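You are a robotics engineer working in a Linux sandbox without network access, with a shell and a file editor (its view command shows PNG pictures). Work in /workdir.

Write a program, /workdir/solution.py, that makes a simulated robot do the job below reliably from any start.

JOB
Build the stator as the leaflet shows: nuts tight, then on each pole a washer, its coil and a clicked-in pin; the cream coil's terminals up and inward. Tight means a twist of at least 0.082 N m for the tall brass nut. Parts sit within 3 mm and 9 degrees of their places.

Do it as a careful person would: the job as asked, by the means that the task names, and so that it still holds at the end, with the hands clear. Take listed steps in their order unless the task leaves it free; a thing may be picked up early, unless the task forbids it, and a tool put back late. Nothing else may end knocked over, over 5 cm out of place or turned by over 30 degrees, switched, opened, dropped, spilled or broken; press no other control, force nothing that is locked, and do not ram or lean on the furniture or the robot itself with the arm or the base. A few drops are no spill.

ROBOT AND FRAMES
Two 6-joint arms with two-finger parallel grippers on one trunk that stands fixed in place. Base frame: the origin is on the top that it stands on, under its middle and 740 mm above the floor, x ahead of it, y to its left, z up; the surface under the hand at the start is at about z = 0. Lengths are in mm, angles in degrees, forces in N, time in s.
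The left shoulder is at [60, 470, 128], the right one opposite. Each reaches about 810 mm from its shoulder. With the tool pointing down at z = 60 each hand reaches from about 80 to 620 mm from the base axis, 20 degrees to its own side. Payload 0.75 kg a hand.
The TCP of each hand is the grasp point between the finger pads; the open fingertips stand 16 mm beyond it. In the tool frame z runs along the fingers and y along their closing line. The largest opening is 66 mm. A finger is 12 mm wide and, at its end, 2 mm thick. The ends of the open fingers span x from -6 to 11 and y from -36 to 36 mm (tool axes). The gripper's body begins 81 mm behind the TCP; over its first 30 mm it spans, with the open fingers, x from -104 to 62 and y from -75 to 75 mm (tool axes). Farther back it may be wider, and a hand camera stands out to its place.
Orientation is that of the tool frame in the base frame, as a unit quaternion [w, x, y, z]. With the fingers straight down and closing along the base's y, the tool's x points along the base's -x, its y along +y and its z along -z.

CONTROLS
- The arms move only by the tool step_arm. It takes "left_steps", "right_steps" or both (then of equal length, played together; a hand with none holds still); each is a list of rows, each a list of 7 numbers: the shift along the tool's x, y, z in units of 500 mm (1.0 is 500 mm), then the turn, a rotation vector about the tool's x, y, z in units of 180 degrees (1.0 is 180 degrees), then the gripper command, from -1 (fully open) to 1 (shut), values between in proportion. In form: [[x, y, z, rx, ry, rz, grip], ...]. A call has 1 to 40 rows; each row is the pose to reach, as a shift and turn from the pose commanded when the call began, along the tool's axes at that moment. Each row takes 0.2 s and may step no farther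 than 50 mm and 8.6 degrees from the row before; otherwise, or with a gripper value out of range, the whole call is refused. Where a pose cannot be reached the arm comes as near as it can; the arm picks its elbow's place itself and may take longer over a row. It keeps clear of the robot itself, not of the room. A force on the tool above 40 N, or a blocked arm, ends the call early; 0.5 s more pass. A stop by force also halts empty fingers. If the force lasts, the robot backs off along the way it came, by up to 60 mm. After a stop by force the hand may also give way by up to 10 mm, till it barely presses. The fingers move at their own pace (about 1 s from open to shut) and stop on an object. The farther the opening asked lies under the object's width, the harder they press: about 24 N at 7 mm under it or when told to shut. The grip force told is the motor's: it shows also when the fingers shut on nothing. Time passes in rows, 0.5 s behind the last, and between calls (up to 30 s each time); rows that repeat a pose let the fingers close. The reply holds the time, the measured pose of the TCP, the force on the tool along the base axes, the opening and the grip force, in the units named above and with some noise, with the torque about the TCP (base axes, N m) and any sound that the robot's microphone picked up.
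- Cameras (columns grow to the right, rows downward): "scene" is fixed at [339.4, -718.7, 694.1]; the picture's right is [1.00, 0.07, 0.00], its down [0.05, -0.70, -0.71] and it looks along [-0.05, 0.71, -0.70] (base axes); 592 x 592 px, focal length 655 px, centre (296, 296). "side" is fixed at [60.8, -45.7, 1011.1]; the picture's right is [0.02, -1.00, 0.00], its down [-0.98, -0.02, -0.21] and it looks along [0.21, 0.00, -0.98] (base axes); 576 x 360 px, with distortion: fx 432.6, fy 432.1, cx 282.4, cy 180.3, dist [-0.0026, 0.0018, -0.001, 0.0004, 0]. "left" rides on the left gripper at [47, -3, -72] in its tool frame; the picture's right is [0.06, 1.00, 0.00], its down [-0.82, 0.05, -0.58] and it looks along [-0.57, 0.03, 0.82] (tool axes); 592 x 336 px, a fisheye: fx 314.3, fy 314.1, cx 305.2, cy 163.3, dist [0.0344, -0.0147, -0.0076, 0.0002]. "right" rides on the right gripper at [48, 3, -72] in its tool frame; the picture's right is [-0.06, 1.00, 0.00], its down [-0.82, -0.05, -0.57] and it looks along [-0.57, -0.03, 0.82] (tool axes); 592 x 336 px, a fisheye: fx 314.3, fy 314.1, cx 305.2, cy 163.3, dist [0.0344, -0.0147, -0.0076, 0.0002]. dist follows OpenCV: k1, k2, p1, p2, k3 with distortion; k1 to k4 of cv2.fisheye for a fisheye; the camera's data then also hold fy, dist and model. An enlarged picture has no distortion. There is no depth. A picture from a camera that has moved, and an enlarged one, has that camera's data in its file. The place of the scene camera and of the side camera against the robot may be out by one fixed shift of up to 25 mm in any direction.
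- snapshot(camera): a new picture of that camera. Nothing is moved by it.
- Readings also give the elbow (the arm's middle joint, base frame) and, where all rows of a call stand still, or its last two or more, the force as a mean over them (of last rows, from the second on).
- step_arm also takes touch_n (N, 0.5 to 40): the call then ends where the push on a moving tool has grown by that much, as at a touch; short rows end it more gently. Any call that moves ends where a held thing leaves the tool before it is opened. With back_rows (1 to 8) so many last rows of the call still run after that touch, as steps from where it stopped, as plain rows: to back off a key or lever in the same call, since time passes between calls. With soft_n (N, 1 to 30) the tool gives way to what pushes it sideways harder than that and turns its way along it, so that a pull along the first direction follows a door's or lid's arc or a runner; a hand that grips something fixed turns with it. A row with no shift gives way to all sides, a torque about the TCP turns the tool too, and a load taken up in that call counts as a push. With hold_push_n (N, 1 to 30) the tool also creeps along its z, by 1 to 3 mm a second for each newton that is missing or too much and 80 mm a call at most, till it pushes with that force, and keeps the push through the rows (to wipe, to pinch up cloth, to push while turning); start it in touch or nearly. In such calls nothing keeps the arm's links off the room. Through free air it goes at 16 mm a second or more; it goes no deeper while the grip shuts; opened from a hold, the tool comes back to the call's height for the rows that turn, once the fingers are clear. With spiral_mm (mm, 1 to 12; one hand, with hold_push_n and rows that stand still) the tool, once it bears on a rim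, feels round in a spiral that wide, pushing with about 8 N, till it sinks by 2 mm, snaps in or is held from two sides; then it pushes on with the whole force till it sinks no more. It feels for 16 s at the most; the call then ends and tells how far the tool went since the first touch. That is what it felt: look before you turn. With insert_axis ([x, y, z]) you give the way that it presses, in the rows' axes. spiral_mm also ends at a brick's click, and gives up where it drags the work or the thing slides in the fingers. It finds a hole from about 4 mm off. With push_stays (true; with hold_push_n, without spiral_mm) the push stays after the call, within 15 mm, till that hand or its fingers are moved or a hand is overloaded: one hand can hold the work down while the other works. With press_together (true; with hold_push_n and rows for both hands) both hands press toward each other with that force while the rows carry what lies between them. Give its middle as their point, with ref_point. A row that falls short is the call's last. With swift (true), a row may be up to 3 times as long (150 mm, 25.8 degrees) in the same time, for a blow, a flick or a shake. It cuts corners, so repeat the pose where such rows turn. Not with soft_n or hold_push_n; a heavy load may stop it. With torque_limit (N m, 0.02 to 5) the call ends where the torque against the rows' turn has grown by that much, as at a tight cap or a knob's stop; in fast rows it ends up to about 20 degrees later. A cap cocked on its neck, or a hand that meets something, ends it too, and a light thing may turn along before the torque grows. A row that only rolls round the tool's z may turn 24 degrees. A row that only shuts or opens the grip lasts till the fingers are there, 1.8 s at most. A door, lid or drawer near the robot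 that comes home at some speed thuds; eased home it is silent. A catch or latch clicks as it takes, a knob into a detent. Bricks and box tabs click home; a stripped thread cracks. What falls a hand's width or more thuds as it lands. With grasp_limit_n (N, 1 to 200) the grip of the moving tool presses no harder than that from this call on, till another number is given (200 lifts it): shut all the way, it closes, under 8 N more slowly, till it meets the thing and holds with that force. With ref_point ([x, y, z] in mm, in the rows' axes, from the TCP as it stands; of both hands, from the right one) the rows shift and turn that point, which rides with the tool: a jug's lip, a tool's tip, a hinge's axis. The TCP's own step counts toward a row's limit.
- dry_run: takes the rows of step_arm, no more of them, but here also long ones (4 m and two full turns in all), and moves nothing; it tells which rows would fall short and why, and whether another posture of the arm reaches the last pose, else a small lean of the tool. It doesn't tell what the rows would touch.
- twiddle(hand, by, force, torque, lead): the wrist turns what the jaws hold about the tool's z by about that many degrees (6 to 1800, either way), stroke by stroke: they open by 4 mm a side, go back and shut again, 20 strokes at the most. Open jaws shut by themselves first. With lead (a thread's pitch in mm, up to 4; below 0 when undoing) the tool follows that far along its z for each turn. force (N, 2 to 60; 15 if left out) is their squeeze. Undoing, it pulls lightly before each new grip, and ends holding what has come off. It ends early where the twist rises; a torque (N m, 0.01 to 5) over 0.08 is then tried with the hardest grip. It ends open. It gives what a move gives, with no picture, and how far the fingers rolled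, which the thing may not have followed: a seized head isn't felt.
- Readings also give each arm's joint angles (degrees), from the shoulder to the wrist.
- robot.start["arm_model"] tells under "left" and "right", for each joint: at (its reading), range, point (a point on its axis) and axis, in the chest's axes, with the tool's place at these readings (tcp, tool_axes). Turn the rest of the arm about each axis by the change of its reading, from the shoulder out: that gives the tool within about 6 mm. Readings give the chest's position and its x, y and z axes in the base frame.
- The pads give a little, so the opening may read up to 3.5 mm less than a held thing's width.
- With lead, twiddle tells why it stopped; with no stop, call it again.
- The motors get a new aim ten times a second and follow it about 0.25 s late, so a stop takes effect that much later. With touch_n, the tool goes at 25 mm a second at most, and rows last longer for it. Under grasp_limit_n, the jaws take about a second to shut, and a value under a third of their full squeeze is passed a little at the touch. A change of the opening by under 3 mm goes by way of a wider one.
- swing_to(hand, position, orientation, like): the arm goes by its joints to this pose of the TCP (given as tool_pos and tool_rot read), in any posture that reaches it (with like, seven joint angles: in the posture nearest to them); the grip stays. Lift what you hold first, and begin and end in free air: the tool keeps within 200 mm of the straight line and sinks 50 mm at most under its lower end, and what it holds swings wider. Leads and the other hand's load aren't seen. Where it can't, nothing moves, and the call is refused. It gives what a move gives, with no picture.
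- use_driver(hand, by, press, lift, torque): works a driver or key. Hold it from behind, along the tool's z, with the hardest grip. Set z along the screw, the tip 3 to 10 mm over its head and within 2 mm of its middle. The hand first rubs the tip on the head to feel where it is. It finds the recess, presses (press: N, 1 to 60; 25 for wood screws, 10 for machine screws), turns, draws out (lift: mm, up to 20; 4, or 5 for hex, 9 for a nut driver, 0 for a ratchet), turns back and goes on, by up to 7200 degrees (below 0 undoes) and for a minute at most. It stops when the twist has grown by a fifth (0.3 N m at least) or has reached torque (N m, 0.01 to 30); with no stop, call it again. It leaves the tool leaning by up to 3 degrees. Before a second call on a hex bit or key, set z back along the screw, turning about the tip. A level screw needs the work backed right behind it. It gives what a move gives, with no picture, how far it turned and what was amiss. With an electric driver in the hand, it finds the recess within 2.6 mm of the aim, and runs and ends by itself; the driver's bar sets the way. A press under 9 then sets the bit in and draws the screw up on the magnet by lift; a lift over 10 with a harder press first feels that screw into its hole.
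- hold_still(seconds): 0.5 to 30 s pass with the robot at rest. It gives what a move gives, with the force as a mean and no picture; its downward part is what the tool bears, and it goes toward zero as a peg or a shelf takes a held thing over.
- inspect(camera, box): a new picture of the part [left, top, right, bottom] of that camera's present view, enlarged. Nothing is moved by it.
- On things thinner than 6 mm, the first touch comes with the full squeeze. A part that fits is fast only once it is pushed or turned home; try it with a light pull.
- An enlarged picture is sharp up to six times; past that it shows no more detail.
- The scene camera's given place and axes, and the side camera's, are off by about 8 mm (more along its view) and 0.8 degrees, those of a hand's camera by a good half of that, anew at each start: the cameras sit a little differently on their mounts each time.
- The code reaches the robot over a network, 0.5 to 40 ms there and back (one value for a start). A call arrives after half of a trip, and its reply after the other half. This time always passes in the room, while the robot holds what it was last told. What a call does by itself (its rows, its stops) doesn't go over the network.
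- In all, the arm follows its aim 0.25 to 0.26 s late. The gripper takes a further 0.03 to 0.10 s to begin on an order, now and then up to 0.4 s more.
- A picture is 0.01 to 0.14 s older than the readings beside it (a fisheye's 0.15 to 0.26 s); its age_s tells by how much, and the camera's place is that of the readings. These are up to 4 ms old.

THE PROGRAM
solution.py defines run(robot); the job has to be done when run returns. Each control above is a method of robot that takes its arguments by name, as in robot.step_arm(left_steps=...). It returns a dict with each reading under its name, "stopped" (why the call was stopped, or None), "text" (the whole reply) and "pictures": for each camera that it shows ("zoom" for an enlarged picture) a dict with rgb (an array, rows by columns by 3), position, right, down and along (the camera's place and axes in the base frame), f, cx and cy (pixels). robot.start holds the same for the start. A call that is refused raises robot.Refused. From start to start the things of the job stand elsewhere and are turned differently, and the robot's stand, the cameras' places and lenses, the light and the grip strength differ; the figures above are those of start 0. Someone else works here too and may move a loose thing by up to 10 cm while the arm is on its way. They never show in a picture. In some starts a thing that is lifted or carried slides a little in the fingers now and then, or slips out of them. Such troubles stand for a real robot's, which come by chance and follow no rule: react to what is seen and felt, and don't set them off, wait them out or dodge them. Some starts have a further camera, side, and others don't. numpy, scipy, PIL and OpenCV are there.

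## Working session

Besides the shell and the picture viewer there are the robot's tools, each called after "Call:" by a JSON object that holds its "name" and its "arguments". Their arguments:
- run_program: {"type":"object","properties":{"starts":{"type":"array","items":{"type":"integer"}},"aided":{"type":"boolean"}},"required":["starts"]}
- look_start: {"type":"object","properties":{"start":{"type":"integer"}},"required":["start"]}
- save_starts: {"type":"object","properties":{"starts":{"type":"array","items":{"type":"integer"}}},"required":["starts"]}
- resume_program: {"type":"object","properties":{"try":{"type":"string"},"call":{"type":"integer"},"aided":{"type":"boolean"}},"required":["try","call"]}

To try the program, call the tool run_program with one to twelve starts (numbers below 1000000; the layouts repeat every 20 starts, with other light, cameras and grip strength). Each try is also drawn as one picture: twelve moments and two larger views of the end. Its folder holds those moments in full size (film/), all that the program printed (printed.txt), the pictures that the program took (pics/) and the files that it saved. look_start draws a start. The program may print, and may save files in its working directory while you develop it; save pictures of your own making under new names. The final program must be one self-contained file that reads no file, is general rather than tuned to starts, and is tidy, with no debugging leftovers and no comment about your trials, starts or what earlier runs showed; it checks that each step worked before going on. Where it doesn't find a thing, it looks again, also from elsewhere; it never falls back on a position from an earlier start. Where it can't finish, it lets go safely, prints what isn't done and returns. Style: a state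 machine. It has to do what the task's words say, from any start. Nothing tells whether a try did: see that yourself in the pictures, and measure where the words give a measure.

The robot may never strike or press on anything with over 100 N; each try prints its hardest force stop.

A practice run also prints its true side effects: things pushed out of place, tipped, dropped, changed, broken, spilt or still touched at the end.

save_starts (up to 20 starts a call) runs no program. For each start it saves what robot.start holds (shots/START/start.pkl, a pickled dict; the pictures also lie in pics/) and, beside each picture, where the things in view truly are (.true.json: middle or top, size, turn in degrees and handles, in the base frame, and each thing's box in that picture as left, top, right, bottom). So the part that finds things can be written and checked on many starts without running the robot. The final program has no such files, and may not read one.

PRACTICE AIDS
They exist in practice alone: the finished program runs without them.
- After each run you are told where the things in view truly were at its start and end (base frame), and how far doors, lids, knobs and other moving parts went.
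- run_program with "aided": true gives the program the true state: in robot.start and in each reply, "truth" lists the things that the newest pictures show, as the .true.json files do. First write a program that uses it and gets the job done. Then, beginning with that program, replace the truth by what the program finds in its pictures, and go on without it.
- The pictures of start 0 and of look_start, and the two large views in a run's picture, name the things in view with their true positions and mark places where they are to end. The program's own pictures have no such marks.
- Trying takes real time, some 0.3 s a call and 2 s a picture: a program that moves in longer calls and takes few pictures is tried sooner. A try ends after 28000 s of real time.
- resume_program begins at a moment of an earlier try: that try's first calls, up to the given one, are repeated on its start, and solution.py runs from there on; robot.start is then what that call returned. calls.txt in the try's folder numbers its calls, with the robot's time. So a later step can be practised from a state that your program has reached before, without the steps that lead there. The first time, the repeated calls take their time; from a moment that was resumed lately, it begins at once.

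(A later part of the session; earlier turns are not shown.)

```bash
cd /workdir; cat src/m_job*
```

```text
# ---------------------------------------------------------------------------------------------
# The job, as a state machine. Each state is a method that returns the next state.
# ---------------------------------------------------------------------------------------------

SIGHTINGS, MOST_TRIES, MOST_TROUBLES, MOST_SQUEEZE = 5, 14, 25, 4
NUT_PITCH, NUT_TIGHT, WRIST_FRICTION = 0.8, 0.082, 0.03  # mm a turn; N m; N m that a reading has in excess
CLICK_DEPTH = 2.4  # mm short of home within which a pin can have clicked
TWIST_PROOFS = [(1.25, 1), (1.0, 3), (0.85, 7)]  # a share of NUT_TIGHT, and in how many grasps it must be felt
ENTRY_OFFSETS = [(0, 0), (0, 0), (0, -0.7), (0, 0.7), (0.8, 0), (-0.8, 0)]  # mm across the way in, try by try


class State(enum.Enum):
    CALIBRATE = "calibrate"
    SURVEY = "survey"
    PLAN = "plan"
    SEARCH = "search"
    FETCH = "fetch"
    GRIP = "grip"
    LIFT = "lift"
    SET_DOWN = "set_down"
    BRING = "bring"
    ENTER = "enter"
    PUSH = "push"
    SCREW = "screw"
    TIGHTEN = "tighten"
    RELEASE = "release"
    CHECK = "check"
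    RECOVER = "recover"
    FINISH = "finish"


class Job:
    def __init__(self, robot):
        self.arms = [Arm(robot, side) for side in ("right", "left")]
        self.bench, self.steps = Bench(self.arms), leaflet_steps()
        self.arm, self.task, self.troubles, self.reason = None, None, 0, ""
        self.missing, self.put_off, self.squeeze = None, set(), 0

    # Moves and looks that several states use.

    def go(self, q):
        """Takes the working arm, with what it holds, to these readings."""
        held = self.task.held if self.task else None
        part, load = (None, None) if held is None else (self.task.part, carry(held, self.task.part.kind.corners))
        travel(self.arm, q, self.bench.blocks(part), self.bench.clutter, load)

    def go_above(self, tool):
        self.go(self.arm.solve(shift(z=HOVER) @ tool)[0])

    def move(self, tool, pace=8.0):
        self.arm.line(tool, pace)
        self.arm.confirm()

    def rise(self, height=HOVER):
        self.move(shift(z=height) @ self.arm.pose())

    def park(self):
        self.go(self.arm.solve(shift(280, self.arm.links.shoulder[1], 270) @ turn(y=180))[0])

    def call_up(self, arm):
        """Only one arm works at a time; the other waits over its own shoulder's side."""
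        if self.arm not in (None, arm):
            self.park()
        self.arm, arm.opening = arm, OPEN

    def overlook(self, point, distance, unlike=(), slant=0.0, aside=29.0, any_arm=False):
        """Points the camera at a place, at about this slant and from another direction than those given."""
        if any_arm:
            self.call_up(min(self.arms, key=lambda arm: norm(arm.links.shoulder - point) - 120 * (arm is self.arm)))
        q, rays = viewpoints(self.arm, point, distance, self.bench.blocks(), aside)
        if not len(q):
            return None
        slants = np.maximum(np.arccos(rays[:, 2]) / RAD, 15)
        cost = np.abs(slants - slant) / 6 + effort(self.arm, q)
        cost += sum(lack(norm(rays - ray), 0.55, 0.15) for ray in unlike)
        self.go(q[cost.argmin()])
        return rays[cost.argmin()]

    def wide_view(self):
        arm = self.arm
        rays = arm.lens.rays(arm.lens.centre + lattice((-145, 145), (-165, 125)))
        return arm.look(carry(arm.pose() @ arm.mount, 400 * rays))

    def spots(self):
        """Places whose pictures cover the bench, in the order of a round trip of each arm."""
        return [np.array([x, self.bench.fixture[1, 3] + y, 0.0])
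                for y, way in ((290, 1), (80, -1), (-340, 1), (-130, -1)) for x in (120, 310, 500)[::way]]

    def seat_in(self, view, seat, others=()):
        """A seat's pose by the core or fixture in this picture, which is free of the arm's own errors.
        Where the picture shows too little of them, a wider one from the same place helps."""
        bench = self.bench
        shape, pose = (FIXTURE, bench.fixture) if seat.kind in (CORE, PICKUP) else (CORE.shape, bench.core.pose)
        point, place = bench.seat_pose(seat)[:3, 3], inv(pose) @ bench.seat_pose(seat)
        blockers = [pair for pair in bench.blockers(point, self.task.part, 120) if pair[0] is not shape] + list(others)

        def fit_in(picture, guess, doubt):
            return locate(picture, shape, [guess], resting(guess, point, doubt, (0.4, 0.4, 0.8)), 0, blockers)

        close = fit_in(view, pose, 1.0)
        if close.quality < SURE + 0.15 or close.count < 80:
            picture = self.arm.look(point[None], 60)
            wide = max((fit_in(picture, pose, doubt) for doubt in (1.0, 2.5)), key=lambda fit: fit.quality)
            pose = wide.pose if wide.quality > SURE and wide.count > 80 else pose
            close = fit_in(view, pose, 0.4)
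        return (close.pose if close.quality > SURE and close.count > 25 else pose) @ place

    def find_load(self, view):
        """Measures how the part lies in the fingers; tells whether it was seen there.
        To count as slid or swung, it must suit the picture clearly better that way."""
        task, tool, shape = self.task, self.arm.pose(), self.task.part.kind.shape
        pose, about = tool @ task.held, inv(task.held) @ shift(*PAD)
        blockers = self.bench.blockers(pose[:3, 3], task.part)
        near, far = spread((1, 0.5, 1), (1.5, 4, 1.5), about), spread((2, 0.6, 2), (3, 7, 3), about)
        down = -tool[2, :3] * [1, 0, 1]
        slid = [tool @ shift(*down * depth) @ task.held for depth in (0, 3, 6, 9, 12)]
        swung = [tool @ shift(*PAD) @ turn(y=angle) @ shift(x, 0, z) @ shift(*-PAD) @ task.held
                 for angle, x, z in lattice(range(-60, 61, 15), (-4, 0, 4), (-1, 4))]
        fit = nearest = locate(view, shape, [pose], near, 0, blockers, boldness=0.05)
        for guesses, cov, reach, extra in (([pose], near, 0, 0.0), (slid, far, 0, 0.1), (swung, far, 2, 0.1)):
            other = locate(view, shape, guesses, cov, reach, blockers, tries=6)
            other.quality *= min(1.2 * other.count / max(nearest.count, 1), 1)
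            fit = other if other.quality > max(fit.quality + 0.05, SURE + extra) else fit
            if fit.quality > SURE + 0.15:
                break
        if fit.quality > SURE:
            task.held = inv(tool) @ fit.pose
            self.arm.balance = task.held[:3, 3]
        return fit.quality > SURE

    def load_view(self, *points):
        task = self.task
        return self.arm.look(np.vstack([carry(self.arm.pose() @ task.held, task.part.kind.corners), *points]), 16)

    def holding(self):
        return self.task is not None and self.task.held is not None and self.arm.width > 0.25 * self.task.hold.width

    def gripping(self):
        """Whether the jaws stand at the width of the chosen hold."""
        return -2.8 < self.arm.width - self.task.hold.width < 2

    def depth(self):
        """How far the held part is from home."""
        task = self.task
        way = task.part.kind.way
        return (carry(inv(task.target) @ self.arm.pose() @ task.held, way.tip) - way.tip) @ way.out

    def on_way(self):
        """Whether the held part is in line with its seat, and not beside it."""
        task, way = self.task, self.task.part.kind.way
        tip = carry(self.arm.pose() @ task.held, way.tip)
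        return norm(tip - carry(way.at(task.target, self.depth()), way.tip)) < 4.5

    def started(self):
        """Whether the held part is far enough on its way to stay there."""
        way = self.task.part.kind.way
        return self.task.target is not None and self.depth() < way.entry - way.engaged and self.on_way()

    def clicked(self):
        """Whether the task's part is a pin that has been heard to click in."""
        part = self.task.part
        return part.kind is PIN and (part.snug or self.arm.clicks > self.task.clicks)

    def tool_at(self, depth):
        return self.task.part.kind.way.at(self.task.target, depth) @ inv(self.task.held)

    def shortage(self, kind):
        """How many parts of a kind are needed and not known."""
        return (sum(seat.kind is kind for step in self.steps for seat in step)
                - sum(part.kind is kind for part in self.bench.parts))

    def lose(self, part, fell_by=None):
        """Forgets a part that is not where it was thought to be; it may have fallen on the way to a point."""
        self.bench.parts.remove(part)
        if part.seat:
            part.seat.part, part.seat.done = None, False
        ends = np.array([part.pose[:3, 3] if fell_by is None else fell_by, part.pose[:3, 3]])
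        self.task, self.missing = None, (part.kind, np.linspace(*ends, int(norm(ends[1] - ends[0]) / 130 + 1.5)))
        return State.SEARCH

    def confirm_find(self, part, worth):
        """Takes a sighting as a part if an enlarged picture bears it out, or if it was plain enough already."""
        pose = self.bench.examine(self.arm.look(carry(part.pose, part.kind.corners), 20), part)
        found = worth > SURE + 0.2 if pose is None else self.bench.is_new(part.kind, pose)
        if found:
            self.bench.add(part if pose is None else Part(part.kind, pose))
        return found

    def accept(self, seat, yaw=0.0):
        """Takes a seat as done. The core has some play on its studs, so its own yaw is kept."""
        seat.done, seat.part.pose = True, self.bench.seat_pose(seat) @ turn(z=yaw)
        if seat.kind is CORE:
            self.bench.core = seat.part
        self.squeeze = 0
        for arm in self.arms:
            arm.tried.clear()

    def give_up(self, reason):
        self.reason = reason
        return State.FINISH

    def note_trouble(self, trouble):
        self.troubles += 1
        self.arm.lose_step()
        return State.RECOVER if self.troubles < MOST_TROUBLES else self.give_up(str(trouble))

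    # The states.

    def calibrate(self):
        """Each hand camera sees the fixture from several sides; that finds it and tells the joints' errors."""
        calibration = Calibration(self.arms)
        self.call_up(self.arms[1])
        for arm in self.arms:
            self.call_up(arm)
            tried, seen = [], 0
            while seen < SIGHTINGS:
                if len(tried) == 3 * SIGHTINGS:
                    return self.give_up("the fixture was not found")
                if not calibration.sightings:
                    calibration.guess(320 - 90 * (len(tried) // 5), (-40, -190, 110, -300, 220)[len(tried) % 5])
                point = calibration.fixture()[:3, 3] + 30 * UP
                distance = 220 if seen else 280 if calibration.sightings else 340
                q, rays = viewpoints(arm, point, distance, self.bench.blocks(), 19)
                cost = lack(rays[:, 2], 0.72, 0.01) + 8 * effort(arm, q) * bool(seen)
                if tried:
                    novelty = np.min([norm((q - other)[:, 3:] * [1.5, 1.5, 0.6]) for other in tried], 0)
                    cost -= novelty * (1 if seen else 0.2)
                if not seen:
                    cost += 100 * arm.pose(q)[:, 2, 2] + np.abs(q[:, 5] + 90) / 3
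                tried.append(q[cost.argmin()] if len(q) else arm.q)
                self.go(tried[-1])
                seen += calibration.sight(arm, arm.look(point[None], 100 if seen else 170))
        self.bench.fixture = calibration.fixture()
        return State.SURVEY

    def survey(self):
        """Covers the bench with pictures, fills their gaps, and finds the parts in them."""
        bench, views = self.bench, []
        for k, spot in enumerate(self.spots()):
            self.call_up(self.arms[k < 6])
            if self.overlook(spot, 350) is not None:
                views.append(self.wide_view())
        bench.find_leaflet(views)
        for _ in range(4):
            spot = bench.blind_spot(views)
            if spot is not None and self.overlook(spot, 300, any_arm=True) is not None:
                views.append(self.wide_view())
        bench.find_racks(views)
        for kind in KINDS:
            bench.discover(kind, views, self.shortage(kind))
        bench.clutter = 36.0
        return State.PLAN

    def plan(self):
        """Picks the next grasp within the first step of the leaflet that is not done."""
        self.task = None
        seats = next(filter(None, ([seat for seat in step if not seat.done] for step in self.steps)), None)
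        if seats is None:
            return State.FINISH
        kind = seats[0].kind
        for other in KINDS:
            if self.shortage(other) and (other is kind or other not in self.put_off):
                self.missing = other, [self.bench.hints.get(other, self.bench.fixture[:3, 3])]
                return State.SEARCH
        planner, started = Planner(self.bench, kind), [seat for seat in seats if seat.part]
        parts = [part for part in self.bench.parts if part.kind is kind and part.seat is None]
        if started:
            self.task = planner.finish(started[0])
            will_do = kind is WASHER or kind is PIN and started[0].part.snug  # a washer's coil pushes it on
            if will_do and (self.task is None or started[0].tries > 4):
                self.accept(started[0])
                return State.PLAN
            if self.task is None:
                return self.give_up(f"no grip reaches the {kind.name} on its seat")
        else:
            self.task, part = planner.bring(parts, seats, self.squeeze)
            if self.task is None:
                self.squeeze += 1
                if self.squeeze > MOST_SQUEEZE:
                    return self.give_up(f"no grip reaches the {kind.name}")
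                return self.lose(part)
        self.task.seat.tries += 1
        if self.task.seat.tries > MOST_TRIES:
            return self.give_up(f"the {kind.name} did not go home")
        return State.FETCH

    def search(self):
        """Looks for a missing part: round its last places from several sides, then over the whole bench,
        and closely at anything that might be it. A part that is not found is sought again when it is needed."""
        (kind, places), bench = self.missing, self.bench
        hints = [place * [1, 1, 0] for place in places]
        spots = sorted(self.spots(), key=lambda spot: norm(spot - hints[0]))
        queue = [(place, distance, slant) for distance, slant in ((300, 0), (240, 30), (240, 30)) for place in hints]
        queue += [(spot, 330, slant) for slant in (0, 30) for spot in spots]
        seen = {}
        while queue:
            spot, distance, slant = queue.pop(0)
            rays = seen.setdefault(tuple(spot), [])
            ray = self.overlook(spot, distance, rays, slant, any_arm=True)
            if ray is not None:
                rays.append(ray)
                worth, pose = bench.likeliest(kind, bench.sightings(kind, [self.wide_view()], 26))
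                if worth and self.confirm_find(Part(kind, pose), worth):
                    return State.PLAN
                if worth and norm(hints - pose[:3, 3] * [1, 1, 0]).min() > 30 and len(hints) < 10:
                    hints.append(pose[:3, 3] * [1, 1, 0])
                    queue.insert(0, (hints[-1], 200, 30))
        if kind in self.put_off:
            return self.give_up(f"a {kind.name} was not found")
        self.put_off.add(kind)
        return State.PLAN

    def fetch(self):
        """Goes to the part and looks at it from just above; it may have been moved."""
        task, bench = self.task, self.bench
        part, kind, arm = task.part, task.part.kind, task.arm
        self.call_up(arm)
        self.go_above(part.pose @ task.grip)
        view = arm.look(carry(part.pose, kind.corners), 22 if part.seat else 20)
        if part.seat:
            if not self.find_on_seat(view):
                return State.CHECK
            return State.PLAN if task.seat.done else State.GRIP
        pose = bench.examine(view, part)
        if pose is None:
            bench.false_finds.append((kind, carry(part.pose, kind.middle)))
            return self.lose(part)
        moved, part.pose = gap(part.pose, pose), pose
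        widths, least = np.array([task.hold.width]), -0.5 - self.squeeze
        cost = loose_cost(arm, pose, task.grip[None], widths, bench.blocks(part), least=least)
        return State.GRIP if norm(moved[:3]) < 14 and norm(moved[3:]) < 35 and cost[0] < np.inf else State.PLAN

    def reach_for(self, goal):
        """Brings the fingers round the part, opened as far as the room there allows."""
        task, arm, part = self.task, self.arm, self.task.part
        width, blocks = task.hold.width, self.bench.blocks(part)
        rooms = {margin: finger_room(goal[None], np.array([width]), margin, blocks)[0]
                 for margin in (PICK_MARGIN, 7, 4)}
        arm.fingers(width + max(rooms, key=lambda margin: min(rooms[margin], 1.5) + margin / 5))
        if norm(gap(shift(z=HOVER) @ goal, arm.pose())) > 5:
            self.move(shift(z=HOVER - 8) @ goal)
        if arm.opening < width + 6 or part.kind is PIN and not part.seat:
            self.move(shift(z=12) @ goal)
            arm.settle(shift(z=12) @ goal, PAD, (1.3, 1.3, 2, 2, 2, 2))
        self.move(goal)

    def grip(self):
        """Shuts the fingers on the part and checks by their opening that it is between them."""
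        task, arm, part = self.task, self.arm, self.task.part
        goal, on_stud = part.pose @ task.grip, part.seat and part.kind is NUT
        slack = np.array((0.45, 0.45, 0.8, 1, 1, 2) if on_stud else (0.8, 0.7, 0.8, 1.5, 1.5, 1.5))
        self.reach_for(goal)
        arm.settle(goal, PAD, slack, goal[:3, :3])
        arm.confirm()
        arm.tried.append(arm.q)
        if norm(carry(arm.pose(), PAD) - carry(goal, PAD)) > 3:
            raise Stuck(f"the fingers did not get round the {part.kind.name}")
        if task.hold.scrapes and not part.seat:
            arm.inch(shift(z=-1.5) @ goal, PAD, (2, 2, 0.4, 3, 3, 3), force=-2 * UP, rows=2)
        else:
            arm.relax()
            arm.settle(goal, PAD, 1.7 * slack, goal[:3, :3], rounds=5)
        off = gap(goal, arm.pose()) * [1, 0, 1, 0, 1, 0]
        arm.fingers(0)
        if not self.gripping():
            arm.fingers(task.hold.width + PICK_MARGIN)
            self.rise()
            return State.PLAN
        task.held = inv(task.grip @ nudge(off))
        if part.seat:
            return {"screw": State.SCREW, "tighten": State.TIGHTEN}.get(task.hold.use, State.PUSH)
        return State.LIFT

    def lift(self):
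        """Lifts the part; a heavy one that swings in the fingers is put back and gripped anew."""
        task, arm, kind = self.task, self.arm, self.task.part.kind
        goal, taken = task.part.pose @ task.grip, task.held
        arm.weight, arm.balance = kind.weight, taken[:3, 3]
        self.move(shift(z=HOVER) @ goal, 6)
        if kind.weight and self.holding():
            if not self.find_load(self.load_view()) or norm(gap(taken, task.held)[3:]) > 8:
                self.move(shift(z=1) @ goal, 6)
                self.let_go()
                return State.PLAN
        return State.BRING if task.spot is None else State.SET_DOWN

    def set_down(self):
        """Leaves the part on the table, to take it again with another grip or the other arm."""
        task, arm = self.task, self.arm
        self.go_above(task.spot @ inv(task.held))
        self.find_load(self.load_view())
        self.move(shift(z=4) @ task.spot @ inv(task.held))
        arm.settle(shift(z=2) @ task.spot @ inv(task.held), PAD, (3, 3, 1, 2, 2, 2))
        arm.inch(shift(z=-1) @ task.spot @ inv(task.held), PAD, (3, 3, 0.5, 2, 2, 2), rows=2)
        task.part.pose, task.part.set_downs = task.spot, task.part.set_downs + 1
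        self.let_go()
        return State.PLAN

    def bring(self):
        """Brings the part above its seat and makes sure that, as it lies in the fingers, it can go in."""
        task, kind, planner = self.task, self.task.part.kind, Planner(self.bench, self.task.part.kind)
        seats = [seat for step in self.steps for seat in step if seat.kind is kind and seat.part is None]
        sound = task.misses < 2 * len(ENTRY_OFFSETS)
        for _ in range(2):
            sound = sound and planner.reseat(task, seats)
            task.target = self.bench.seat_pose(task.seat)
            if sound and norm(gap(self.arm.pose(), shift(z=HOVER) @ self.tool_at(kind.way.entry + STAND_OFF))) > 15:
                self.go_above(self.tool_at(kind.way.entry + STAND_OFF))
                sound = self.find_load(self.load_view()) or self.gripping()
            if not self.holding():
                raise Stuck(f"the {kind.name} slipped out")
        if sound:
            return State.ENTER
        self.arm.tried.append(self.arm.q)
        task.spot = planner.put_aside(task)
        return State.SET_DOWN if task.spot is not None else self.give_up(f"the {kind.name} cannot be put anywhere")

    def enter(self):
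        """Lines the part up by a picture of both it and its seat, and starts it on."""
        task, arm, kind = self.task, self.arm, self.task.part.kind
        way, before = kind.way, task.held
        self.move(self.tool_at(way.entry + STAND_OFF))
        view = self.load_view(carry(task.target, kind.corners))
        self.find_load(view)
        if np.abs(gap(before, task.held)).max() > 4:
            self.rise()
            task.misses += 1
            return State.BRING
        across, up = ENTRY_OFFSETS[task.misses % len(ENTRY_OFFSETS)]
        offset = across * np.array([0, 1, 0]) + up * np.cross(way.out, [0, 1, 0])
        task.target = self.seat_in(view, task.seat, [(kind.shape, arm.pose() @ task.held)]) @ shift(*offset)
        tip, axes = carry(task.held, way.tip), task.target[:3, :3]
        arm.settle(self.tool_at(way.entry + 2.5), tip, way.aim, axes)
        arm.confirm()
        arm.inch(self.tool_at(way.entry - 5), tip, np.maximum(way.aim, (0, 0, 0, 3, 3, 1)), axes, rows=3)
        if self.depth() > way.entry - 2.3 and way.feels:
            arm.feel(-axes @ way.out)
        if self.on_way() and (self.depth() < way.entry - 2.3 or not way.feels):
            self.slide_on(way.entry - way.engaged - 3)
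        if self.started():
            return State.PUSH
        self.move(shift(*(axes @ way.out) * (way.entry + STAND_OFF - self.depth())) @ arm.pose(), 4)
        self.rise()
        task.misses += 1
        return State.BRING

    def slide_on(self, goal):
        """Moves the part along its way in short stretches, as long as it follows."""
        while self.depth() > goal + 1.5:
            before = self.depth()
            aim = max(goal, before - 10)
            self.move(self.tool_at(aim), 4)
            if aim == goal or self.depth() > before - 4:
                break

    def push(self):
        """Takes a started part home, or as near as the fingers allow.
        A pin is pressed till it clicks, and once more with the shut fingertips, which cannot lift it again."""
        task, arm, part = self.task, self.arm, self.task.part
        way = part.kind.way
        self.slide_on(task.stop + 0.5 if task.stop > 2 else way.entry - 6 if part.kind is NUT else -1.5)
        if task.stop <= 2 and (self.depth() < 5 or part.kind is PIN):
            axes = task.target[:3, :3]
            for force in np.linspace(0, way.push, int(np.ceil(way.push / 4)) + 1)[1:]:
                if self.clicked() and (force > 12 or self.depth() < 0.3 and not part.snug):
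                    break
                arm.inch(self.tool_at(self.depth() - 1.5), carry(task.held, way.tip), (0.6, 0.6, 0.6, 3, 3, 3), axes,
                         force=-force * axes @ way.out, rows=2)
            if self.clicked():
                part.snug, part.fast = True, task.hold.use == "push"
        return State.RELEASE

    def screw(self):
        """Runs the nut down in strokes of five flats, until it bears."""
        task, arm = self.task, self.arm
        sign, axis, height, turned = arm.links.sign, task.target[:2, 3], arm.pose()[2, 3], 0.0
        for _ in range(12):
            before = arm.q[5]
            task.part.snug = not arm.roll(145 - sign * arm.order[5], torque_limit=0.06)
            turned += sign * (arm.q[5] - before)
            if task.part.snug or not self.gripping():
                break
            arm.fingers(19)
            arm.roll(-300)
            goal = arm.pose()
            goal[:3, 3] = *(axis - 12 * goal[:2, 2]), height - min(turned / 360 * NUT_PITCH, 5)
            arm.inch(goal, np.array([0, 0, 12.0]), (1, 1, 1, 2, 2, 9))
            arm.fingers(0)
            arm.confirm()
        return State.RELEASE

    def tighten(self):
        """Turns on in small steps till the twist is well over its mark, or the nut pries the jaws open."""
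        arm, nut = self.arm, self.task.part
        width, readings, twist = arm.width, [0.0], 0.0
        while twist < 1.5 * NUT_TIGHT and abs(arm.width - width) < 0.6 and len(readings) < 14 and arm.roll(2.5, 2):
            readings.append(arm.twist() - WRIST_FRICTION)
            twist = max(twist, np.mean(readings[-2:]))
        arm.roll(-5, 2)
        nut.twists.append(twist)
        nut.snug = twist > 0.5 * NUT_TIGHT
        nut.fast = any(sum(other > share * NUT_TIGHT for other in nut.twists) >= times for share, times in TWIST_PROOFS)
        return State.RELEASE

    def let_go(self):
        arm = self.arm
        arm.weight = 0.0
        arm.relax()
        arm.fingers(self.task.hold.width + RELEASE_MARGIN)
        self.task.held = None
        self.rise()

    def release(self):
        task = self.task
        task.part.pose = task.part.kind.way.at(self.bench.seat_pose(task.seat), max(self.depth(), 0))
        task.part.seat, task.seat.part = task.seat, task.part
        self.let_go()
        self.arm.fingers(OPEN)
        return State.CHECK

    def find_on_seat(self, view):
        """Finds the task's part somewhere along its way in; tells whether it is there."""
        task, bench = self.task, self.bench
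        part, kind, way = task.part, task.part.kind, task.part.kind.way
        seat = self.seat_in(view, task.seat, [(kind.shape, part.pose)])
        hang = shift(z=-0.9 * way.out[0])
        guesses = [way.at(seat, depth) @ hang @ turn(z=yaw) for depth in np.arange(0, way.entry, 2)
                   for yaw in {NUT: (0, 15, 30, 45), WASHER: (0, -14, 14)}.get(kind, [0])]
        cov = spread(0.6 + way.out, (2, 7, 4) if kind is WASHER else (3, 3, 6 if kind is NUT else 2))
        fit = locate(view, kind.shape, guesses, cov, 1.0, bench.blockers(seat[:3, 3], part), tries=6)
        off = inv(seat) @ fit.pose
        depth = off[:3, 3] @ way.out
        if fit.quality <= SURE or norm(off[:3, 3] - depth * way.out) > 3.5:
            return False
        task.target, part.pose = seat, kind.nearest_twin(fit.pose, part.pose)
        tilt = np.arccos(min(way.out @ off[:3, :3] @ way.out, 1)) / RAD
        part.snug &= depth < (CLICK_DEPTH if kind is PIN else way.home)
        part.fast |= kind is PIN and depth < 0.8 and task.seat.tries > 3
        if part.fast and depth < way.home and tilt < 6.5:
            self.accept(task.seat, heading(off[:, 0]) if kind is CORE else 0.0)
        return True

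    def check(self):
        """Sees where the part has come to rest, from other sides too if need be."""
        task, bench = self.task, self.bench
        part, seat = task.part, bench.seat_pose(task.seat)
        rays = [unit((self.arm.pose() @ self.arm.mount)[:3, 3] - seat[:3, 3])]
        corners = np.vstack([carry(pose, part.kind.corners) for pose in (seat, part.pose)])
        while not self.find_on_seat(self.arm.look(corners, 22)):
            ray = self.overlook(seat[:3, 3], 170, rays, aside=22) if len(rays) < 3 else None
            if ray is None:
                return self.lose(part)
            rays.append(ray)
        return State.PLAN

    def recover(self):
        """After a move that was stopped or refused: goes on with the part if it is still held."""
        task, arm = self.task, self.arm
        arm.tried += [arm.q] * 2
        if self.bench.fixture is None or not self.bench.parts:
            self.rise()
            return State.CALIBRATE if self.bench.fixture is None else State.SURVEY
        if self.holding():
            if self.started():
                return State.RELEASE
            self.rise(20)
            task.misses += 1
            return State.BRING if task.spot is None else State.SET_DOWN
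        place, dropped = carry(arm.pose(), PAD), task is not None and task.held is not None
        arm.weight = 0.0
        if dropped:
            task.held = None
        if place[2] < 90:
            arm.fingers(max(arm.opening, task.hold.width + RELEASE_MARGIN) if task else arm.opening)
            self.rise()
        if dropped and task.part.seat:
            return State.CHECK
        return self.lose(task.part, place) if dropped else State.PLAN

    def finish(self):
        """Lets go of anything still held, takes the hand away and tells what is left undone."""
        if self.holding():
            self.task.spot = Planner(self.bench, self.task.part.kind).put_aside(self.task)
            self.set_down() if self.task.spot is not None else self.let_go()
        self.task, self.arm.opening = None, OPEN
        self.park()

    def report(self):
        left = [seat.kind.name for step in self.steps for seat in step if not seat.done]
        print(f"Not done: {', '.join(left)} ({self.reason})." if left else "The stator is built.")


def run(robot):
    job, state = Job(robot), State.CALIBRATE
    troubles = (Stuck, robot.Refused, np.linalg.LinAlgError, cv2.error)
    while state is not State.FINISH:
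        try:
            state = getattr(job, state.value)()
        except troubles as trouble:
            state = job.note_trouble(trouble)
    try:
        job.finish()
    except troubles as trouble:
        print(f"The hand could not be taken away: {trouble}.")
    job.report()
```

```bash
cd /workdir; cat src/k_plan* src/i_kit*
```

```text
# ---------------------------------------------------------------------------------------------
# Choosing part, arm and grip. A cost of about 1 is comfortable, and inf cannot be done.
# ---------------------------------------------------------------------------------------------

HOVER, STAND_OFF = 34.0, 6.5  # mm above a grasp or seat; mm before a part engages
PICK_MARGIN, RELEASE_MARGIN = 10.0, 5.0  # mm by which the fingers open wider than a part
SET_DOWN_COST = 3.0
SAME_POSTURE = np.array([6, 12, 12, 12, 12, 20])  # degrees; one that was tried in vain costs more
FINGER_POINTS = finger_points(0.0)
FINGER_SIDES = np.repeat([0.5, -0.5], len(FINGER_POINTS) // 2)[:, None] * [0, 1, 0]


def lack(value, wanted, scale):
    return (np.maximum(wanted - value, 0) / scale) ** 2


def arm_cost(arm, tools, blocks, burden):
    """The cost of working with the tool at each of these poses, coming from above;
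    burden: the N m that a load puts on the shoulder."""
    cost = np.full(len(tools), np.inf)
    lean = np.arccos(np.clip(-tools[:, 2, 2], -1, 1)) / RAD
    rows = np.flatnonzero((lean < 62) & (np.abs(tools[:, 2, 1]) < 0.42))
    q, spare = arm.solve(np.array([tools[rows], shift(z=HOVER) @ tools[rows]]))
    spare, slack, wrist = spare.min(0), arm.links.slack(q).min(0), q[..., 4].min(0)
    power = STRENGTH + arm.own_torques(q[0])[:, 1] - burden
    ok = (spare > 2) & (slack > 5) & (wrist > 14) & (power > 0) & (np.abs(q[0] - q[1]).max(-1) < 40)
    if ok.any():
        rows, room = rows[ok], body_room(arm, q[0, ok], blocks)
        reach = norm(tools[rows, :3, 3] - arm.links.shoulder)
        again = sum(np.abs((q[0, ok] - other) / SAME_POSTURE).max(1) < 1 for other in arm.tried)
        cost[rows] = ((lean[rows] / 25) ** 2 + (reach / 650) ** 2 + lack(spare[ok], 22, 7) + lack(slack[ok], 25, 10)
                      + lack(wrist[ok], 30, 12) + lack(power[ok], 0.9, 0.3) + lack(room, 20, 8) + 1.5 * again)
        cost[rows[room < 3]] = np.inf
    return cost


def leverage(arm, pose):
    """N m on the shoulder for each N that hangs at a pose."""
    return norm((pose[:3, 3] - arm.links.shoulder)[:2]) * 1e-3


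def finger_room(tools, widths, margin, blocks):
    """Room round fingers that are shut on these widths, or open by a margin more."""
    points = np.hstack([FINGER_POINTS + FINGER_SIDES * (widths + extra)[:, None, None] for extra in (0.5, margin)])
    points = placed(tools, points)
    return np.minimum(clearance(points, blocks, most=3.2), points[..., 2].min(1)) if len(tools) else np.zeros(0)


def loose_cost(arm, pose, grips, widths, blocks, margin=PICK_MARGIN, least=0.5, weight=0.0):
    """The cost of taking or leaving a part at a pose, for each grip."""
    cost = arm_cost(arm, pose @ grips, blocks, weight * leverage(arm, pose))
    rows = np.flatnonzero(cost < np.inf)
    tight, wide = (finger_room(pose @ grips[rows], widths[rows], extra, blocks) for extra in (min(margin, 4), margin))
    cost[rows] += np.where(tight < least, np.inf, lack(wide, least + 2.5, 1.5))
    return cost


def seat_cost(arm, kind, seat, grips, widths, blocks):
    """The cost of bringing a part to its seat, for each grip; and how short the fingers must stop."""
    way = kind.way
    cost = np.maximum(arm_cost(arm, seat @ grips, blocks, kind.weight * leverage(arm, seat)),
                      loose_cost(arm, way.at(seat, way.entry + STAND_OFF), grips, widths, blocks, 1.0))
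    slant = np.arccos(unit((seat @ grips @ arm.mount)[:, :3, 3] - seat[:3, 3])[:, 2]) / RAD
    cost += lack(slant, 38, 12) + lack(62, slant, 10)
    stops, room = np.full(len(grips), np.inf), np.zeros(len(grips))
    for depth in np.arange(0, min(way.entry - way.engaged, 14), 1.5):
        rows = np.flatnonzero((cost < np.inf) & (stops == np.inf))
        room[rows] = finger_room(way.at(seat, depth) @ grips[rows], widths[rows], RELEASE_MARGIN, blocks)
        stops[rows[room[rows] > 0]] = depth
    return cost + np.where(stops > 0, 2.5 + stops / 6, lack(room, 2.5, 1.5)), stops


class Task:
    """One grasp. The part goes to its seat, or to a spot on the way; if it is on its seat, it goes home."""

    def __init__(self, arm, part, seat, grip, hold, spot=None):
        self.arm, self.part, self.seat, self.grip, self.hold, self.spot = arm, part, seat, grip, hold, spot
        self.held, self.target, self.stop, self.misses, self.clicks = None, None, 0.0, 0, arm.clicks


class Planner:
    """Works on tables of costs by arm, symmetry and grip; all but the symmetry stay the same in a task."""

    def __init__(self, bench, kind):
        self.bench, self.kind, self.arms = bench, kind, bench.arms
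        self.grips = (kind.twins[:, None] @ kind.grips).reshape(-1, 4, 4)
        self.widths = np.tile([hold.width for hold in kind.holds], len(kind.twins))
        self.own = np.array([hold.cost for hold in kind.holds])
        self.carrying = self.own + [np.inf if hold.use else 0 for hold in kind.holds]
        self.stages = None

    def table(self, cost_of):
        return np.array([cost_of(arm) for arm in self.arms]).reshape(2, len(self.kind.twins), -1)

    def loose(self, pose, part=None, squeeze=0.0):
        blocks = self.bench.blocks(part)
        return self.table(lambda arm: loose_cost(arm, pose, self.grips, self.widths, blocks,
                                                 least=0.5 - squeeze, weight=self.kind.weight))

    def seated(self, seat, part=None):
        pose, blocks = self.bench.seat_pose(seat), self.bench.blocks(part)
        return self.table(lambda arm: seat_cost(arm, self.kind, pose, self.grips, self.widths, blocks)[0])

    def free_spots(self, count=7):
        """Clear places on the table, first those that both arms reach best."""
        points = lattice(np.arange(110, 500, 20), self.bench.fixture[1, 3] + np.arange(-280, 281, 20), [8])
        room = np.min([block.distance(points) for block in self.bench.blocks()], 0)
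        points = points[room > min(self.kind.size + 22, 74)]
        far = np.max([norm(points - arm.links.shoulder) for arm in self.arms], 0) + lack(norm(points), 170, 5)
        spots = []
        for point in points[np.argsort(far)]:
            if len(spots) < count and all(norm(point - spot) > 70 for spot in spots):
                spots.append(point)
        return [shift(*spot[:2]) for spot in spots]

    def staging(self):
        """Poses in which the part can be set down, and the cost of holding it there."""
        if self.stages is None:
            poses = [spot @ pose for spot in self.free_spots() for rest in self.kind.stands
                     for pose in self.kind.stances(rest, 20)]
            self.stages = poses, np.array([self.loose(pose) for pose in poses])
        return self.stages

    def by_stage(self, seated):
        """For each stage, the cost of taking the part from there to its seat, by one more stage at most."""
        costs = self.staging()[1].min(2)
        onward = (costs + self.carrying + seated).min((1, 2)) + SET_DOWN_COST
        seated = np.minimum(seated, (costs + onward[:, None, None]).min(0))
        return (costs + self.carrying + seated).min((1, 2)) + SET_DOWN_COST

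    def route(self, part, seat, taking, seating):
        """The cheapest task that brings a part to or towards a seat, and its cost."""
        begin = taking.min(1) + self.carrying
        cost, ending, spot = begin + seating.min(1), seating, None
        if cost.min() > 7 + 4 * part.set_downs and self.kind.stands and self.staging()[0]:
            poses, costs = self.staging()
            staged = begin + costs.min(2) + self.by_stage(seating.min(1))[:, None, None] + 4 * part.set_downs
            if staged.min() < cost.min():
                k = staged.min((1, 2)).argmin()
                cost, ending, spot = staged[k], costs[k], poses[k]
        side, k = np.unravel_index(cost.argmin(), cost.shape)
        first, last = (self.kind.twins[costs[side, :, k].argmin()] for costs in (taking, ending))
        task = Task(self.arms[side], part, seat, last @ self.kind.grips[k], self.kind.holds[k], spot)
        return cost.min(), task, part.pose @ first @ inv(last)

    def bring(self, parts, seats, squeeze):
        """Pairs loose parts with open seats. Gives the easiest pair's task, or a part that has none.
        squeeze: the mm by which the fingers may have to wedge their way in beside a part."""
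        takings = [self.loose(part.pose, part, squeeze) for part in parts]
        seatings = [self.seated(seat) for seat in seats]
        routes = [[self.route(part, seat, taking, seating) for seat, seating in zip(seats, seatings)]
                  for part, taking in zip(parts, takings)]
        costs = np.minimum([[route[0] for route in row] for row in routes], 1e3)
        row, column = min(zip(*linear_sum_assignment(costs)), key=lambda pair: costs[pair])
        if costs[row, column] == 1e3:
            return None, parts[row]
        _, task, task.part.pose = routes[row][column]
        return task, task.part

    def finish(self, seat):
        """The task that pushes or screws home a part that is on its seat."""
        part, blocks, home = seat.part, self.bench.blocks(seat.part), self.bench.seat_pose(seat)
        home = home @ turn(z=heading((inv(home) @ part.pose)[:, 0])) if self.kind is NUT else home
        cost = self.own + self.table(lambda arm: sum(
            loose_cost(arm, pose, self.grips, self.widths, blocks, RELEASE_MARGIN + 2, least)
            for pose, least in ((part.pose, 0.0), (home, -1.2))))
        use = {(NUT, False): "screw", (NUT, True): "tighten", (PIN, True): "push"}.get((self.kind, part.snug))
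        cost += [0 if use in (None, hold.use) else np.inf for hold in self.kind.holds]
        side, twin, k = np.unravel_index(cost.argmin(), cost.shape)
        grip = self.kind.twins[twin] @ self.kind.grips[k]
        return Task(self.arms[side], part, seat, grip, self.kind.holds[k]) if cost.min() < np.inf else None

    def reseat(self, task, seats):
        """Settles to which seat, and turned which way, a held part goes; tells whether any will do."""
        grips, blocks = self.kind.twins @ inv(task.held), self.bench.blocks(task.part)
        widths = np.full(len(grips), task.hold.width)
        seats = sorted(seats, key=lambda seat: seat is not task.seat)
        costs, stops = np.swapaxes([seat_cost(task.arm, self.kind, self.bench.seat_pose(seat), grips, widths, blocks)
                                    for seat in seats], 0, 1)
        costs[0, 0] -= 5
        row, k = np.unravel_index(costs.argmin(), costs.shape)
        task.seat, task.held, task.stop = seats[row], inv(grips[k]), stops[row, k]
        return costs.min() < np.inf

    def put_aside(self, task):
        """A pose on the table in which the part can be left as it is held now; if need be, one that topples."""
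        grip, width, blocks = inv(task.held), np.array([task.hold.width]), self.bench.blocks(task.part)
        hanging = turn(y=180) @ frame(task.held[:3, :3])
        hanging = shift(z=-carry(hanging, self.kind.corners)[:, 2].min()) @ hanging
        for rests in (self.kind.stands, self.kind.rests[1:], [hanging]):
            poses = np.array([turn(z=yaw) @ rest @ twin for yaw in range(0, 360, 30) for rest in rests
                              for twin in self.kind.twins])
            for spot in self.free_spots(12) if rests else ():
                cost = loose_cost(task.arm, spot, poses @ grip, np.repeat(width, len(poses)), blocks,
                                  RELEASE_MARGIN, -2, self.kind.weight)
                if cost.min() < 12:
                    return spot @ poses[cost.argmin()]
        return None


# ---------------------------------------------------------------------------------------------
# The kinds of part: how each looks, rests, is held and goes in. Then the steps of the leaflet.
# ---------------------------------------------------------------------------------------------

OUTWARD = np.array([1.0, 0.0, 0.0])
ALONG_X, ALONG_Y, ALONG_Z, ANY_TILT = turn(z=90), EYE, turn(x=90), np.arange(0, 360, 7.5)


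class Hold:
    """A point of a part between the pads, the closing line, the width there and how deep the point lies.
    It has a grip for each tilt about that line and each side of the camera. A hold with a use serves
    only for that, on the seat. One that scrapes needs the fingertips down on the table."""

    def __init__(self, point, line, width, depth, cost=0.0, beside=PAD[0], use=None, scrapes=False,
                 tilts=ANY_TILT, sides=(0, 180)):
        self.width, self.cost, self.use, self.scrapes = width, cost, use, scrapes
        self.grips = [shift(*point) @ line @ turn(z=side) @ turn(y=tilt) @ shift(-beside, 0, depth - FINGER_Z)
                      for side in sides for tilt in tilts]


class Way:
    """How a part goes to its seat: against `out`, led by its point `tip`, engaged over the last `entry` mm.
    aim: the slack in mm and degrees where it enters; home: how many mm short it may stay; push: N at the end;
    engaged: mm after which it stays on by itself; feels: whether it may feel for its hole."""

    def __init__(self, out, tip, entry, aim, home, push, engaged=2.5, feels=False):
        self.out, self.tip, self.entry, self.aim = out, -tip * out, entry, aim
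        self.home, self.push, self.engaged, self.feels = home, push, engaged, feels

    def at(self, seat, depth):
        return seat @ shift(*depth * self.out)


class Kind:
    """rests: poses on a level support, the usual one first; it can be set down in those of `stands`.
    tint: ranges of hue, saturation and brightness; turns and flips: its symmetries."""

    def __init__(self, name, shape, blocks, holds, way, rests, stands, tint,
                 turns=1, flips=False, lookalikes=1, weight=0.0):
        self.name, self.shape, self.blocks, self.way = name, shape, blocks, way
        self.rests, self.stands, self.tint, self.weight = rests, [rests[k] for k in stands], tint, weight
        self.twins = np.array([turn(z=360 * k / turns) @ turn(x=180 * flip)
                               for flip in range(1 + flips) for k in range(turns)])
        self.lookalikes = [turn(z=360 * k / lookalikes) for k in range(1, lookalikes)]
        self.corners = np.vstack([block.corners() for block in blocks])
        self.middle = blocks[0].pose[:3, 3] if len(blocks) < 3 else np.zeros(3)
        self.size = norm(self.corners - self.middle).max()
        pairs = [(grip, hold) for hold in holds for grip in hold.grips
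                 if clearance(carry(grip, finger_points(hold.width + 2.5))[None], blocks)[0] > 0.3]
        self.grips, self.holds = np.array([grip for grip, _ in pairs]), [hold for _, hold in pairs]

    def stances(self, rest, step):
        """The rest turned in steps about the upright, but for turns that look the same."""
        poses = []
        for yaw in np.arange(0, 360, step):
            pose = turn(z=yaw) @ rest
            if not any(np.abs(other @ self.twins - pose).max((1, 2)).min() < 1e-6 for other in poses):
                poses.append(pose)
        return poses

    def nearest_twin(self, pose, like):
        poses = pose @ self.twins
        return poses[(poses[:, :3, :3] * like[:3, :3]).sum((1, 2)).argmax()]


class Part:
    """snug: a nut that bears, or a pin that has clicked; fast: nothing more is needed to make it stay."""

    def __init__(self, kind, pose):
        self.kind, self.pose, self.seat = kind, pose, None
        self.set_downs, self.fast, self.snug, self.twists = 0, kind not in (NUT, PIN), False, []

    def blocks(self):
        return [block.moved(self.pose) for block in self.kind.blocks]


class Seat:
    """A part's place, in the core's frame or else in the fixture's."""

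    def __init__(self, kind, place, on_core=False):
        self.kind, self.place, self.on_core = kind, place, on_core
        self.part, self.done, self.tries = None, False, 0


def coil_kind(name, flange, winding, bulge, height, tint, terminals=False):
    blocks = [Block(EYE, (COIL_T / 2, 18.4, height))]
    rests = [shift(z=height), shift(z=COIL_T / 2) @ turn(y=-90), shift(z=18.5) @ turn(x=90)]
    if terminals:
        blocks.append(Block(shift(-8.8, 0, 18), (1.5, 9, 3.6)))
        rests += [shift(z=COIL_T / 2) @ turn(y=90), shift(z=18.5) @ turn(x=-90), shift(z=16.9) @ turn(y=158)]
    holds = [Hold((x, 0, 0), ALONG_Y, 37.0, 2.5) for x in (-2.5, 2.5)]
    holds += [Hold((0, 0, 0), ALONG_X, COIL_T, 1.5, 3), Hold((2.5, 0, 0), ALONG_Z, 2 * height, 2.5, 3)]
    return Kind(name, coil_shape(flange, winding, bulge, terminals), blocks, holds,
                Way(OUTWARD, COIL_T / 2, 32.4, (1.5, 0.8, 0.45, 1.5, 2, 2), 0.9, 5, engaged=13),
                rests, range(5 if terminals else 2), tint,
                turns=2 - terminals, flips=not terminals, lookalikes=1 + terminals)


# The heavy core is held near its middle, with each finger nested in the corner between a pole and the hub.
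CORE = Kind("core", core_shape(),
            [Block(turn(z=a) @ shift(x), (half, wide, 6))
             for a in POLES for x, half, wide in ((14, 14, 20.3), (45, 17, 9.55))],
            [Hold(carry(turn(z=a), (-18.5, 0, 2.75)), turn(z=a), width, 3.25, cost, tilts=[180 - lean], sides=[0])
             for a in POLES for lean, width, cost in ((7.5, 61.3, 0.6), (15, 62, 0), (22.5, 63, 0), (30, 64.3, 0.8))],
            Way(UP, 6, STUD_Z - POLE_Z + 6, (0.4, 0.4, 1.5, 0.7, 0.7, 0.8), 1.5, 3),
            [shift(z=6)], [0], None, lookalikes=5, weight=5.2)
NUT = Kind("nut", nut_shape(), [Block(turn(z=a), (6, 3.46, 6)) for a in (0, 60, 120)],
           [Hold((0, 0, 1), ALONG_X, 12.0, 2.5), Hold((0, 0, 0), ALONG_Y, 13.9, 1.5, 4),
            Hold((0, 0, 2), ALONG_X, 12.0, 3.5, beside=0, use="screw", tilts=[180]),
            Hold((0, 0, 0), ALONG_X, 12.0, 4.5, use="tighten", tilts=[180])],
           Way(UP, 6, STUD_Z - CORE_Z, (0.45, 0.45, 1.3, 1.2, 1.2, 5), 1.5, 0, feels=True),
           [shift(z=6), shift(z=6) @ turn(y=90)], [0], ((33, 55), (0.42, 1), (0.2, 9)), turns=6, flips=True)
WASHER = Kind("washer", washer_shape(), [Block(EYE, (WASHER_T / 2, 17.3, 13.3))],
              [Hold((0, 0, z), ALONG_Y, 34.6, 2, z / 5) for z in (0, 3)]
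              + [Hold((4.5, 0, 0), ALONG_Y, 34.6, 2, use="push")]
              + [Hold((0, 0, 0), ALONG_Y, 34.6, 0, 4, corner, scrapes=True, sides=[0],
                      tilts=90 + way * np.arange(30, 60, 7.5)) for corner, way in ((8, -1), (-2, 1))],
              Way(OUTWARD, WASHER_T / 2, POLE_TIP - POLE_ROOT, (1.5, 0.8, 0.45, 1.5, 2, 2), 2.3, 3, engaged=8),
              [shift(z=18.5), shift(z=WASHER_T / 2) @ turn(y=90)], [1],
              ((-25, 12), (0.33, 1), (0.15, 9)), turns=2, flips=True)
CREAM = coil_kind("cream coil", (18.0, 14.4), (18.6, 14.6), 0.9, 14.45, ((27, 58), (0.09, 0.33), (0.85, 9)), True)
COPPER = coil_kind("copper coil", (18.5, 14.8), (17.95, 14.2), 0.0, 14.95, ((13, 27), (0.42, 1), (0.25, 9)))
GREEN = coil_kind("green coil", (18.45, 14.7), (18.6, 15.15), 1.25, 15.1, ((100, 170), (0.3, 1), (0.15, 9)))
PIN = Kind("pin", pin_shape(), [post(6, 0, PIN_HEAD), post(2, -PIN_SHANK, 0)],
           [Hold((0, 0, 5.3), ALONG_Y, 12.0, 1.5), Hold((0, 0, 7), ALONG_Y, 12.0, 1, 1),
            Hold((0, 0, -7), ALONG_Y, 4.0, 1.5, 2, tilts=range(-45, 46, 15)),
            Hold((0, 0, PIN_HEAD), ALONG_Y, 0.0, -1.8, use="push", tilts=(172.5, 180, 187.5))],
           Way(UP, PIN_SHANK, PIN_SHANK, (0.35, 0.35, 1.2, 1.5, 1.5, 5), 1.5, 22, feels=True),
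           [shift(z=PIN_SHANK), shift(z=6) @ turn(y=90), shift(z=PIN_HEAD) @ turn(x=180)], [1, 2],
           ((37, 58), (0.5, 1), (0.3, 9)), turns=24)
PICKUP = Kind("pickup", pickup_shape(), [Block(shift(z=13.5), (6.45, 8.9, 13.5)), Block(shift(z=1.5), (6.5, 19, 1.5))],
              [Hold((0, 0, 17.5), ALONG_Y, 17.9, 1.5)],
              Way(UP, 0, DOWEL_Z - PLATE_Z, (0.35, 0.35, 1.2, 1, 1.5, 1), 1.8, 9, feels=True),
              [EYE, shift(z=6.5) @ turn(y=90)], [0], ((-180, 180), (0, 0.4), (0, 0.62)), turns=2)
KINDS = [GREEN, COPPER, WASHER, CREAM, NUT, PIN, CORE, PICKUP]
COILS = (CREAM, COPPER, GREEN)
RIVALS = {NUT: PIN, PIN: NUT}  # alike in colour and size


def leaflet_steps():
    def on_poles(kind, poles, radius, height=0.0):
        return [Seat(kind, turn(z=angle) @ shift(radius, 0, height), on_core=True) for angle in poles]

    coil_radius = POLE_ROOT + WASHER_T + COIL_T / 2
    return [[Seat(CORE, shift(z=POLE_Z))],
            [Seat(NUT, turn(z=angle) @ shift(STUD_RADIUS, 0, CORE_Z + 6)) for angle in STUDS],
            on_poles(WASHER, POLES, POLE_ROOT + WASHER_T / 2),
            on_poles(CREAM, POLES[:1], coil_radius),
            on_poles(COPPER, POLES[1:3], coil_radius),
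            on_poles(GREEN, POLES[3:], coil_radius),
            on_poles(PIN, POLES, PIN_RADIUS, 6),
            [Seat(PICKUP, shift(DOWEL_RADIUS, 0, PLATE_Z))]]
```

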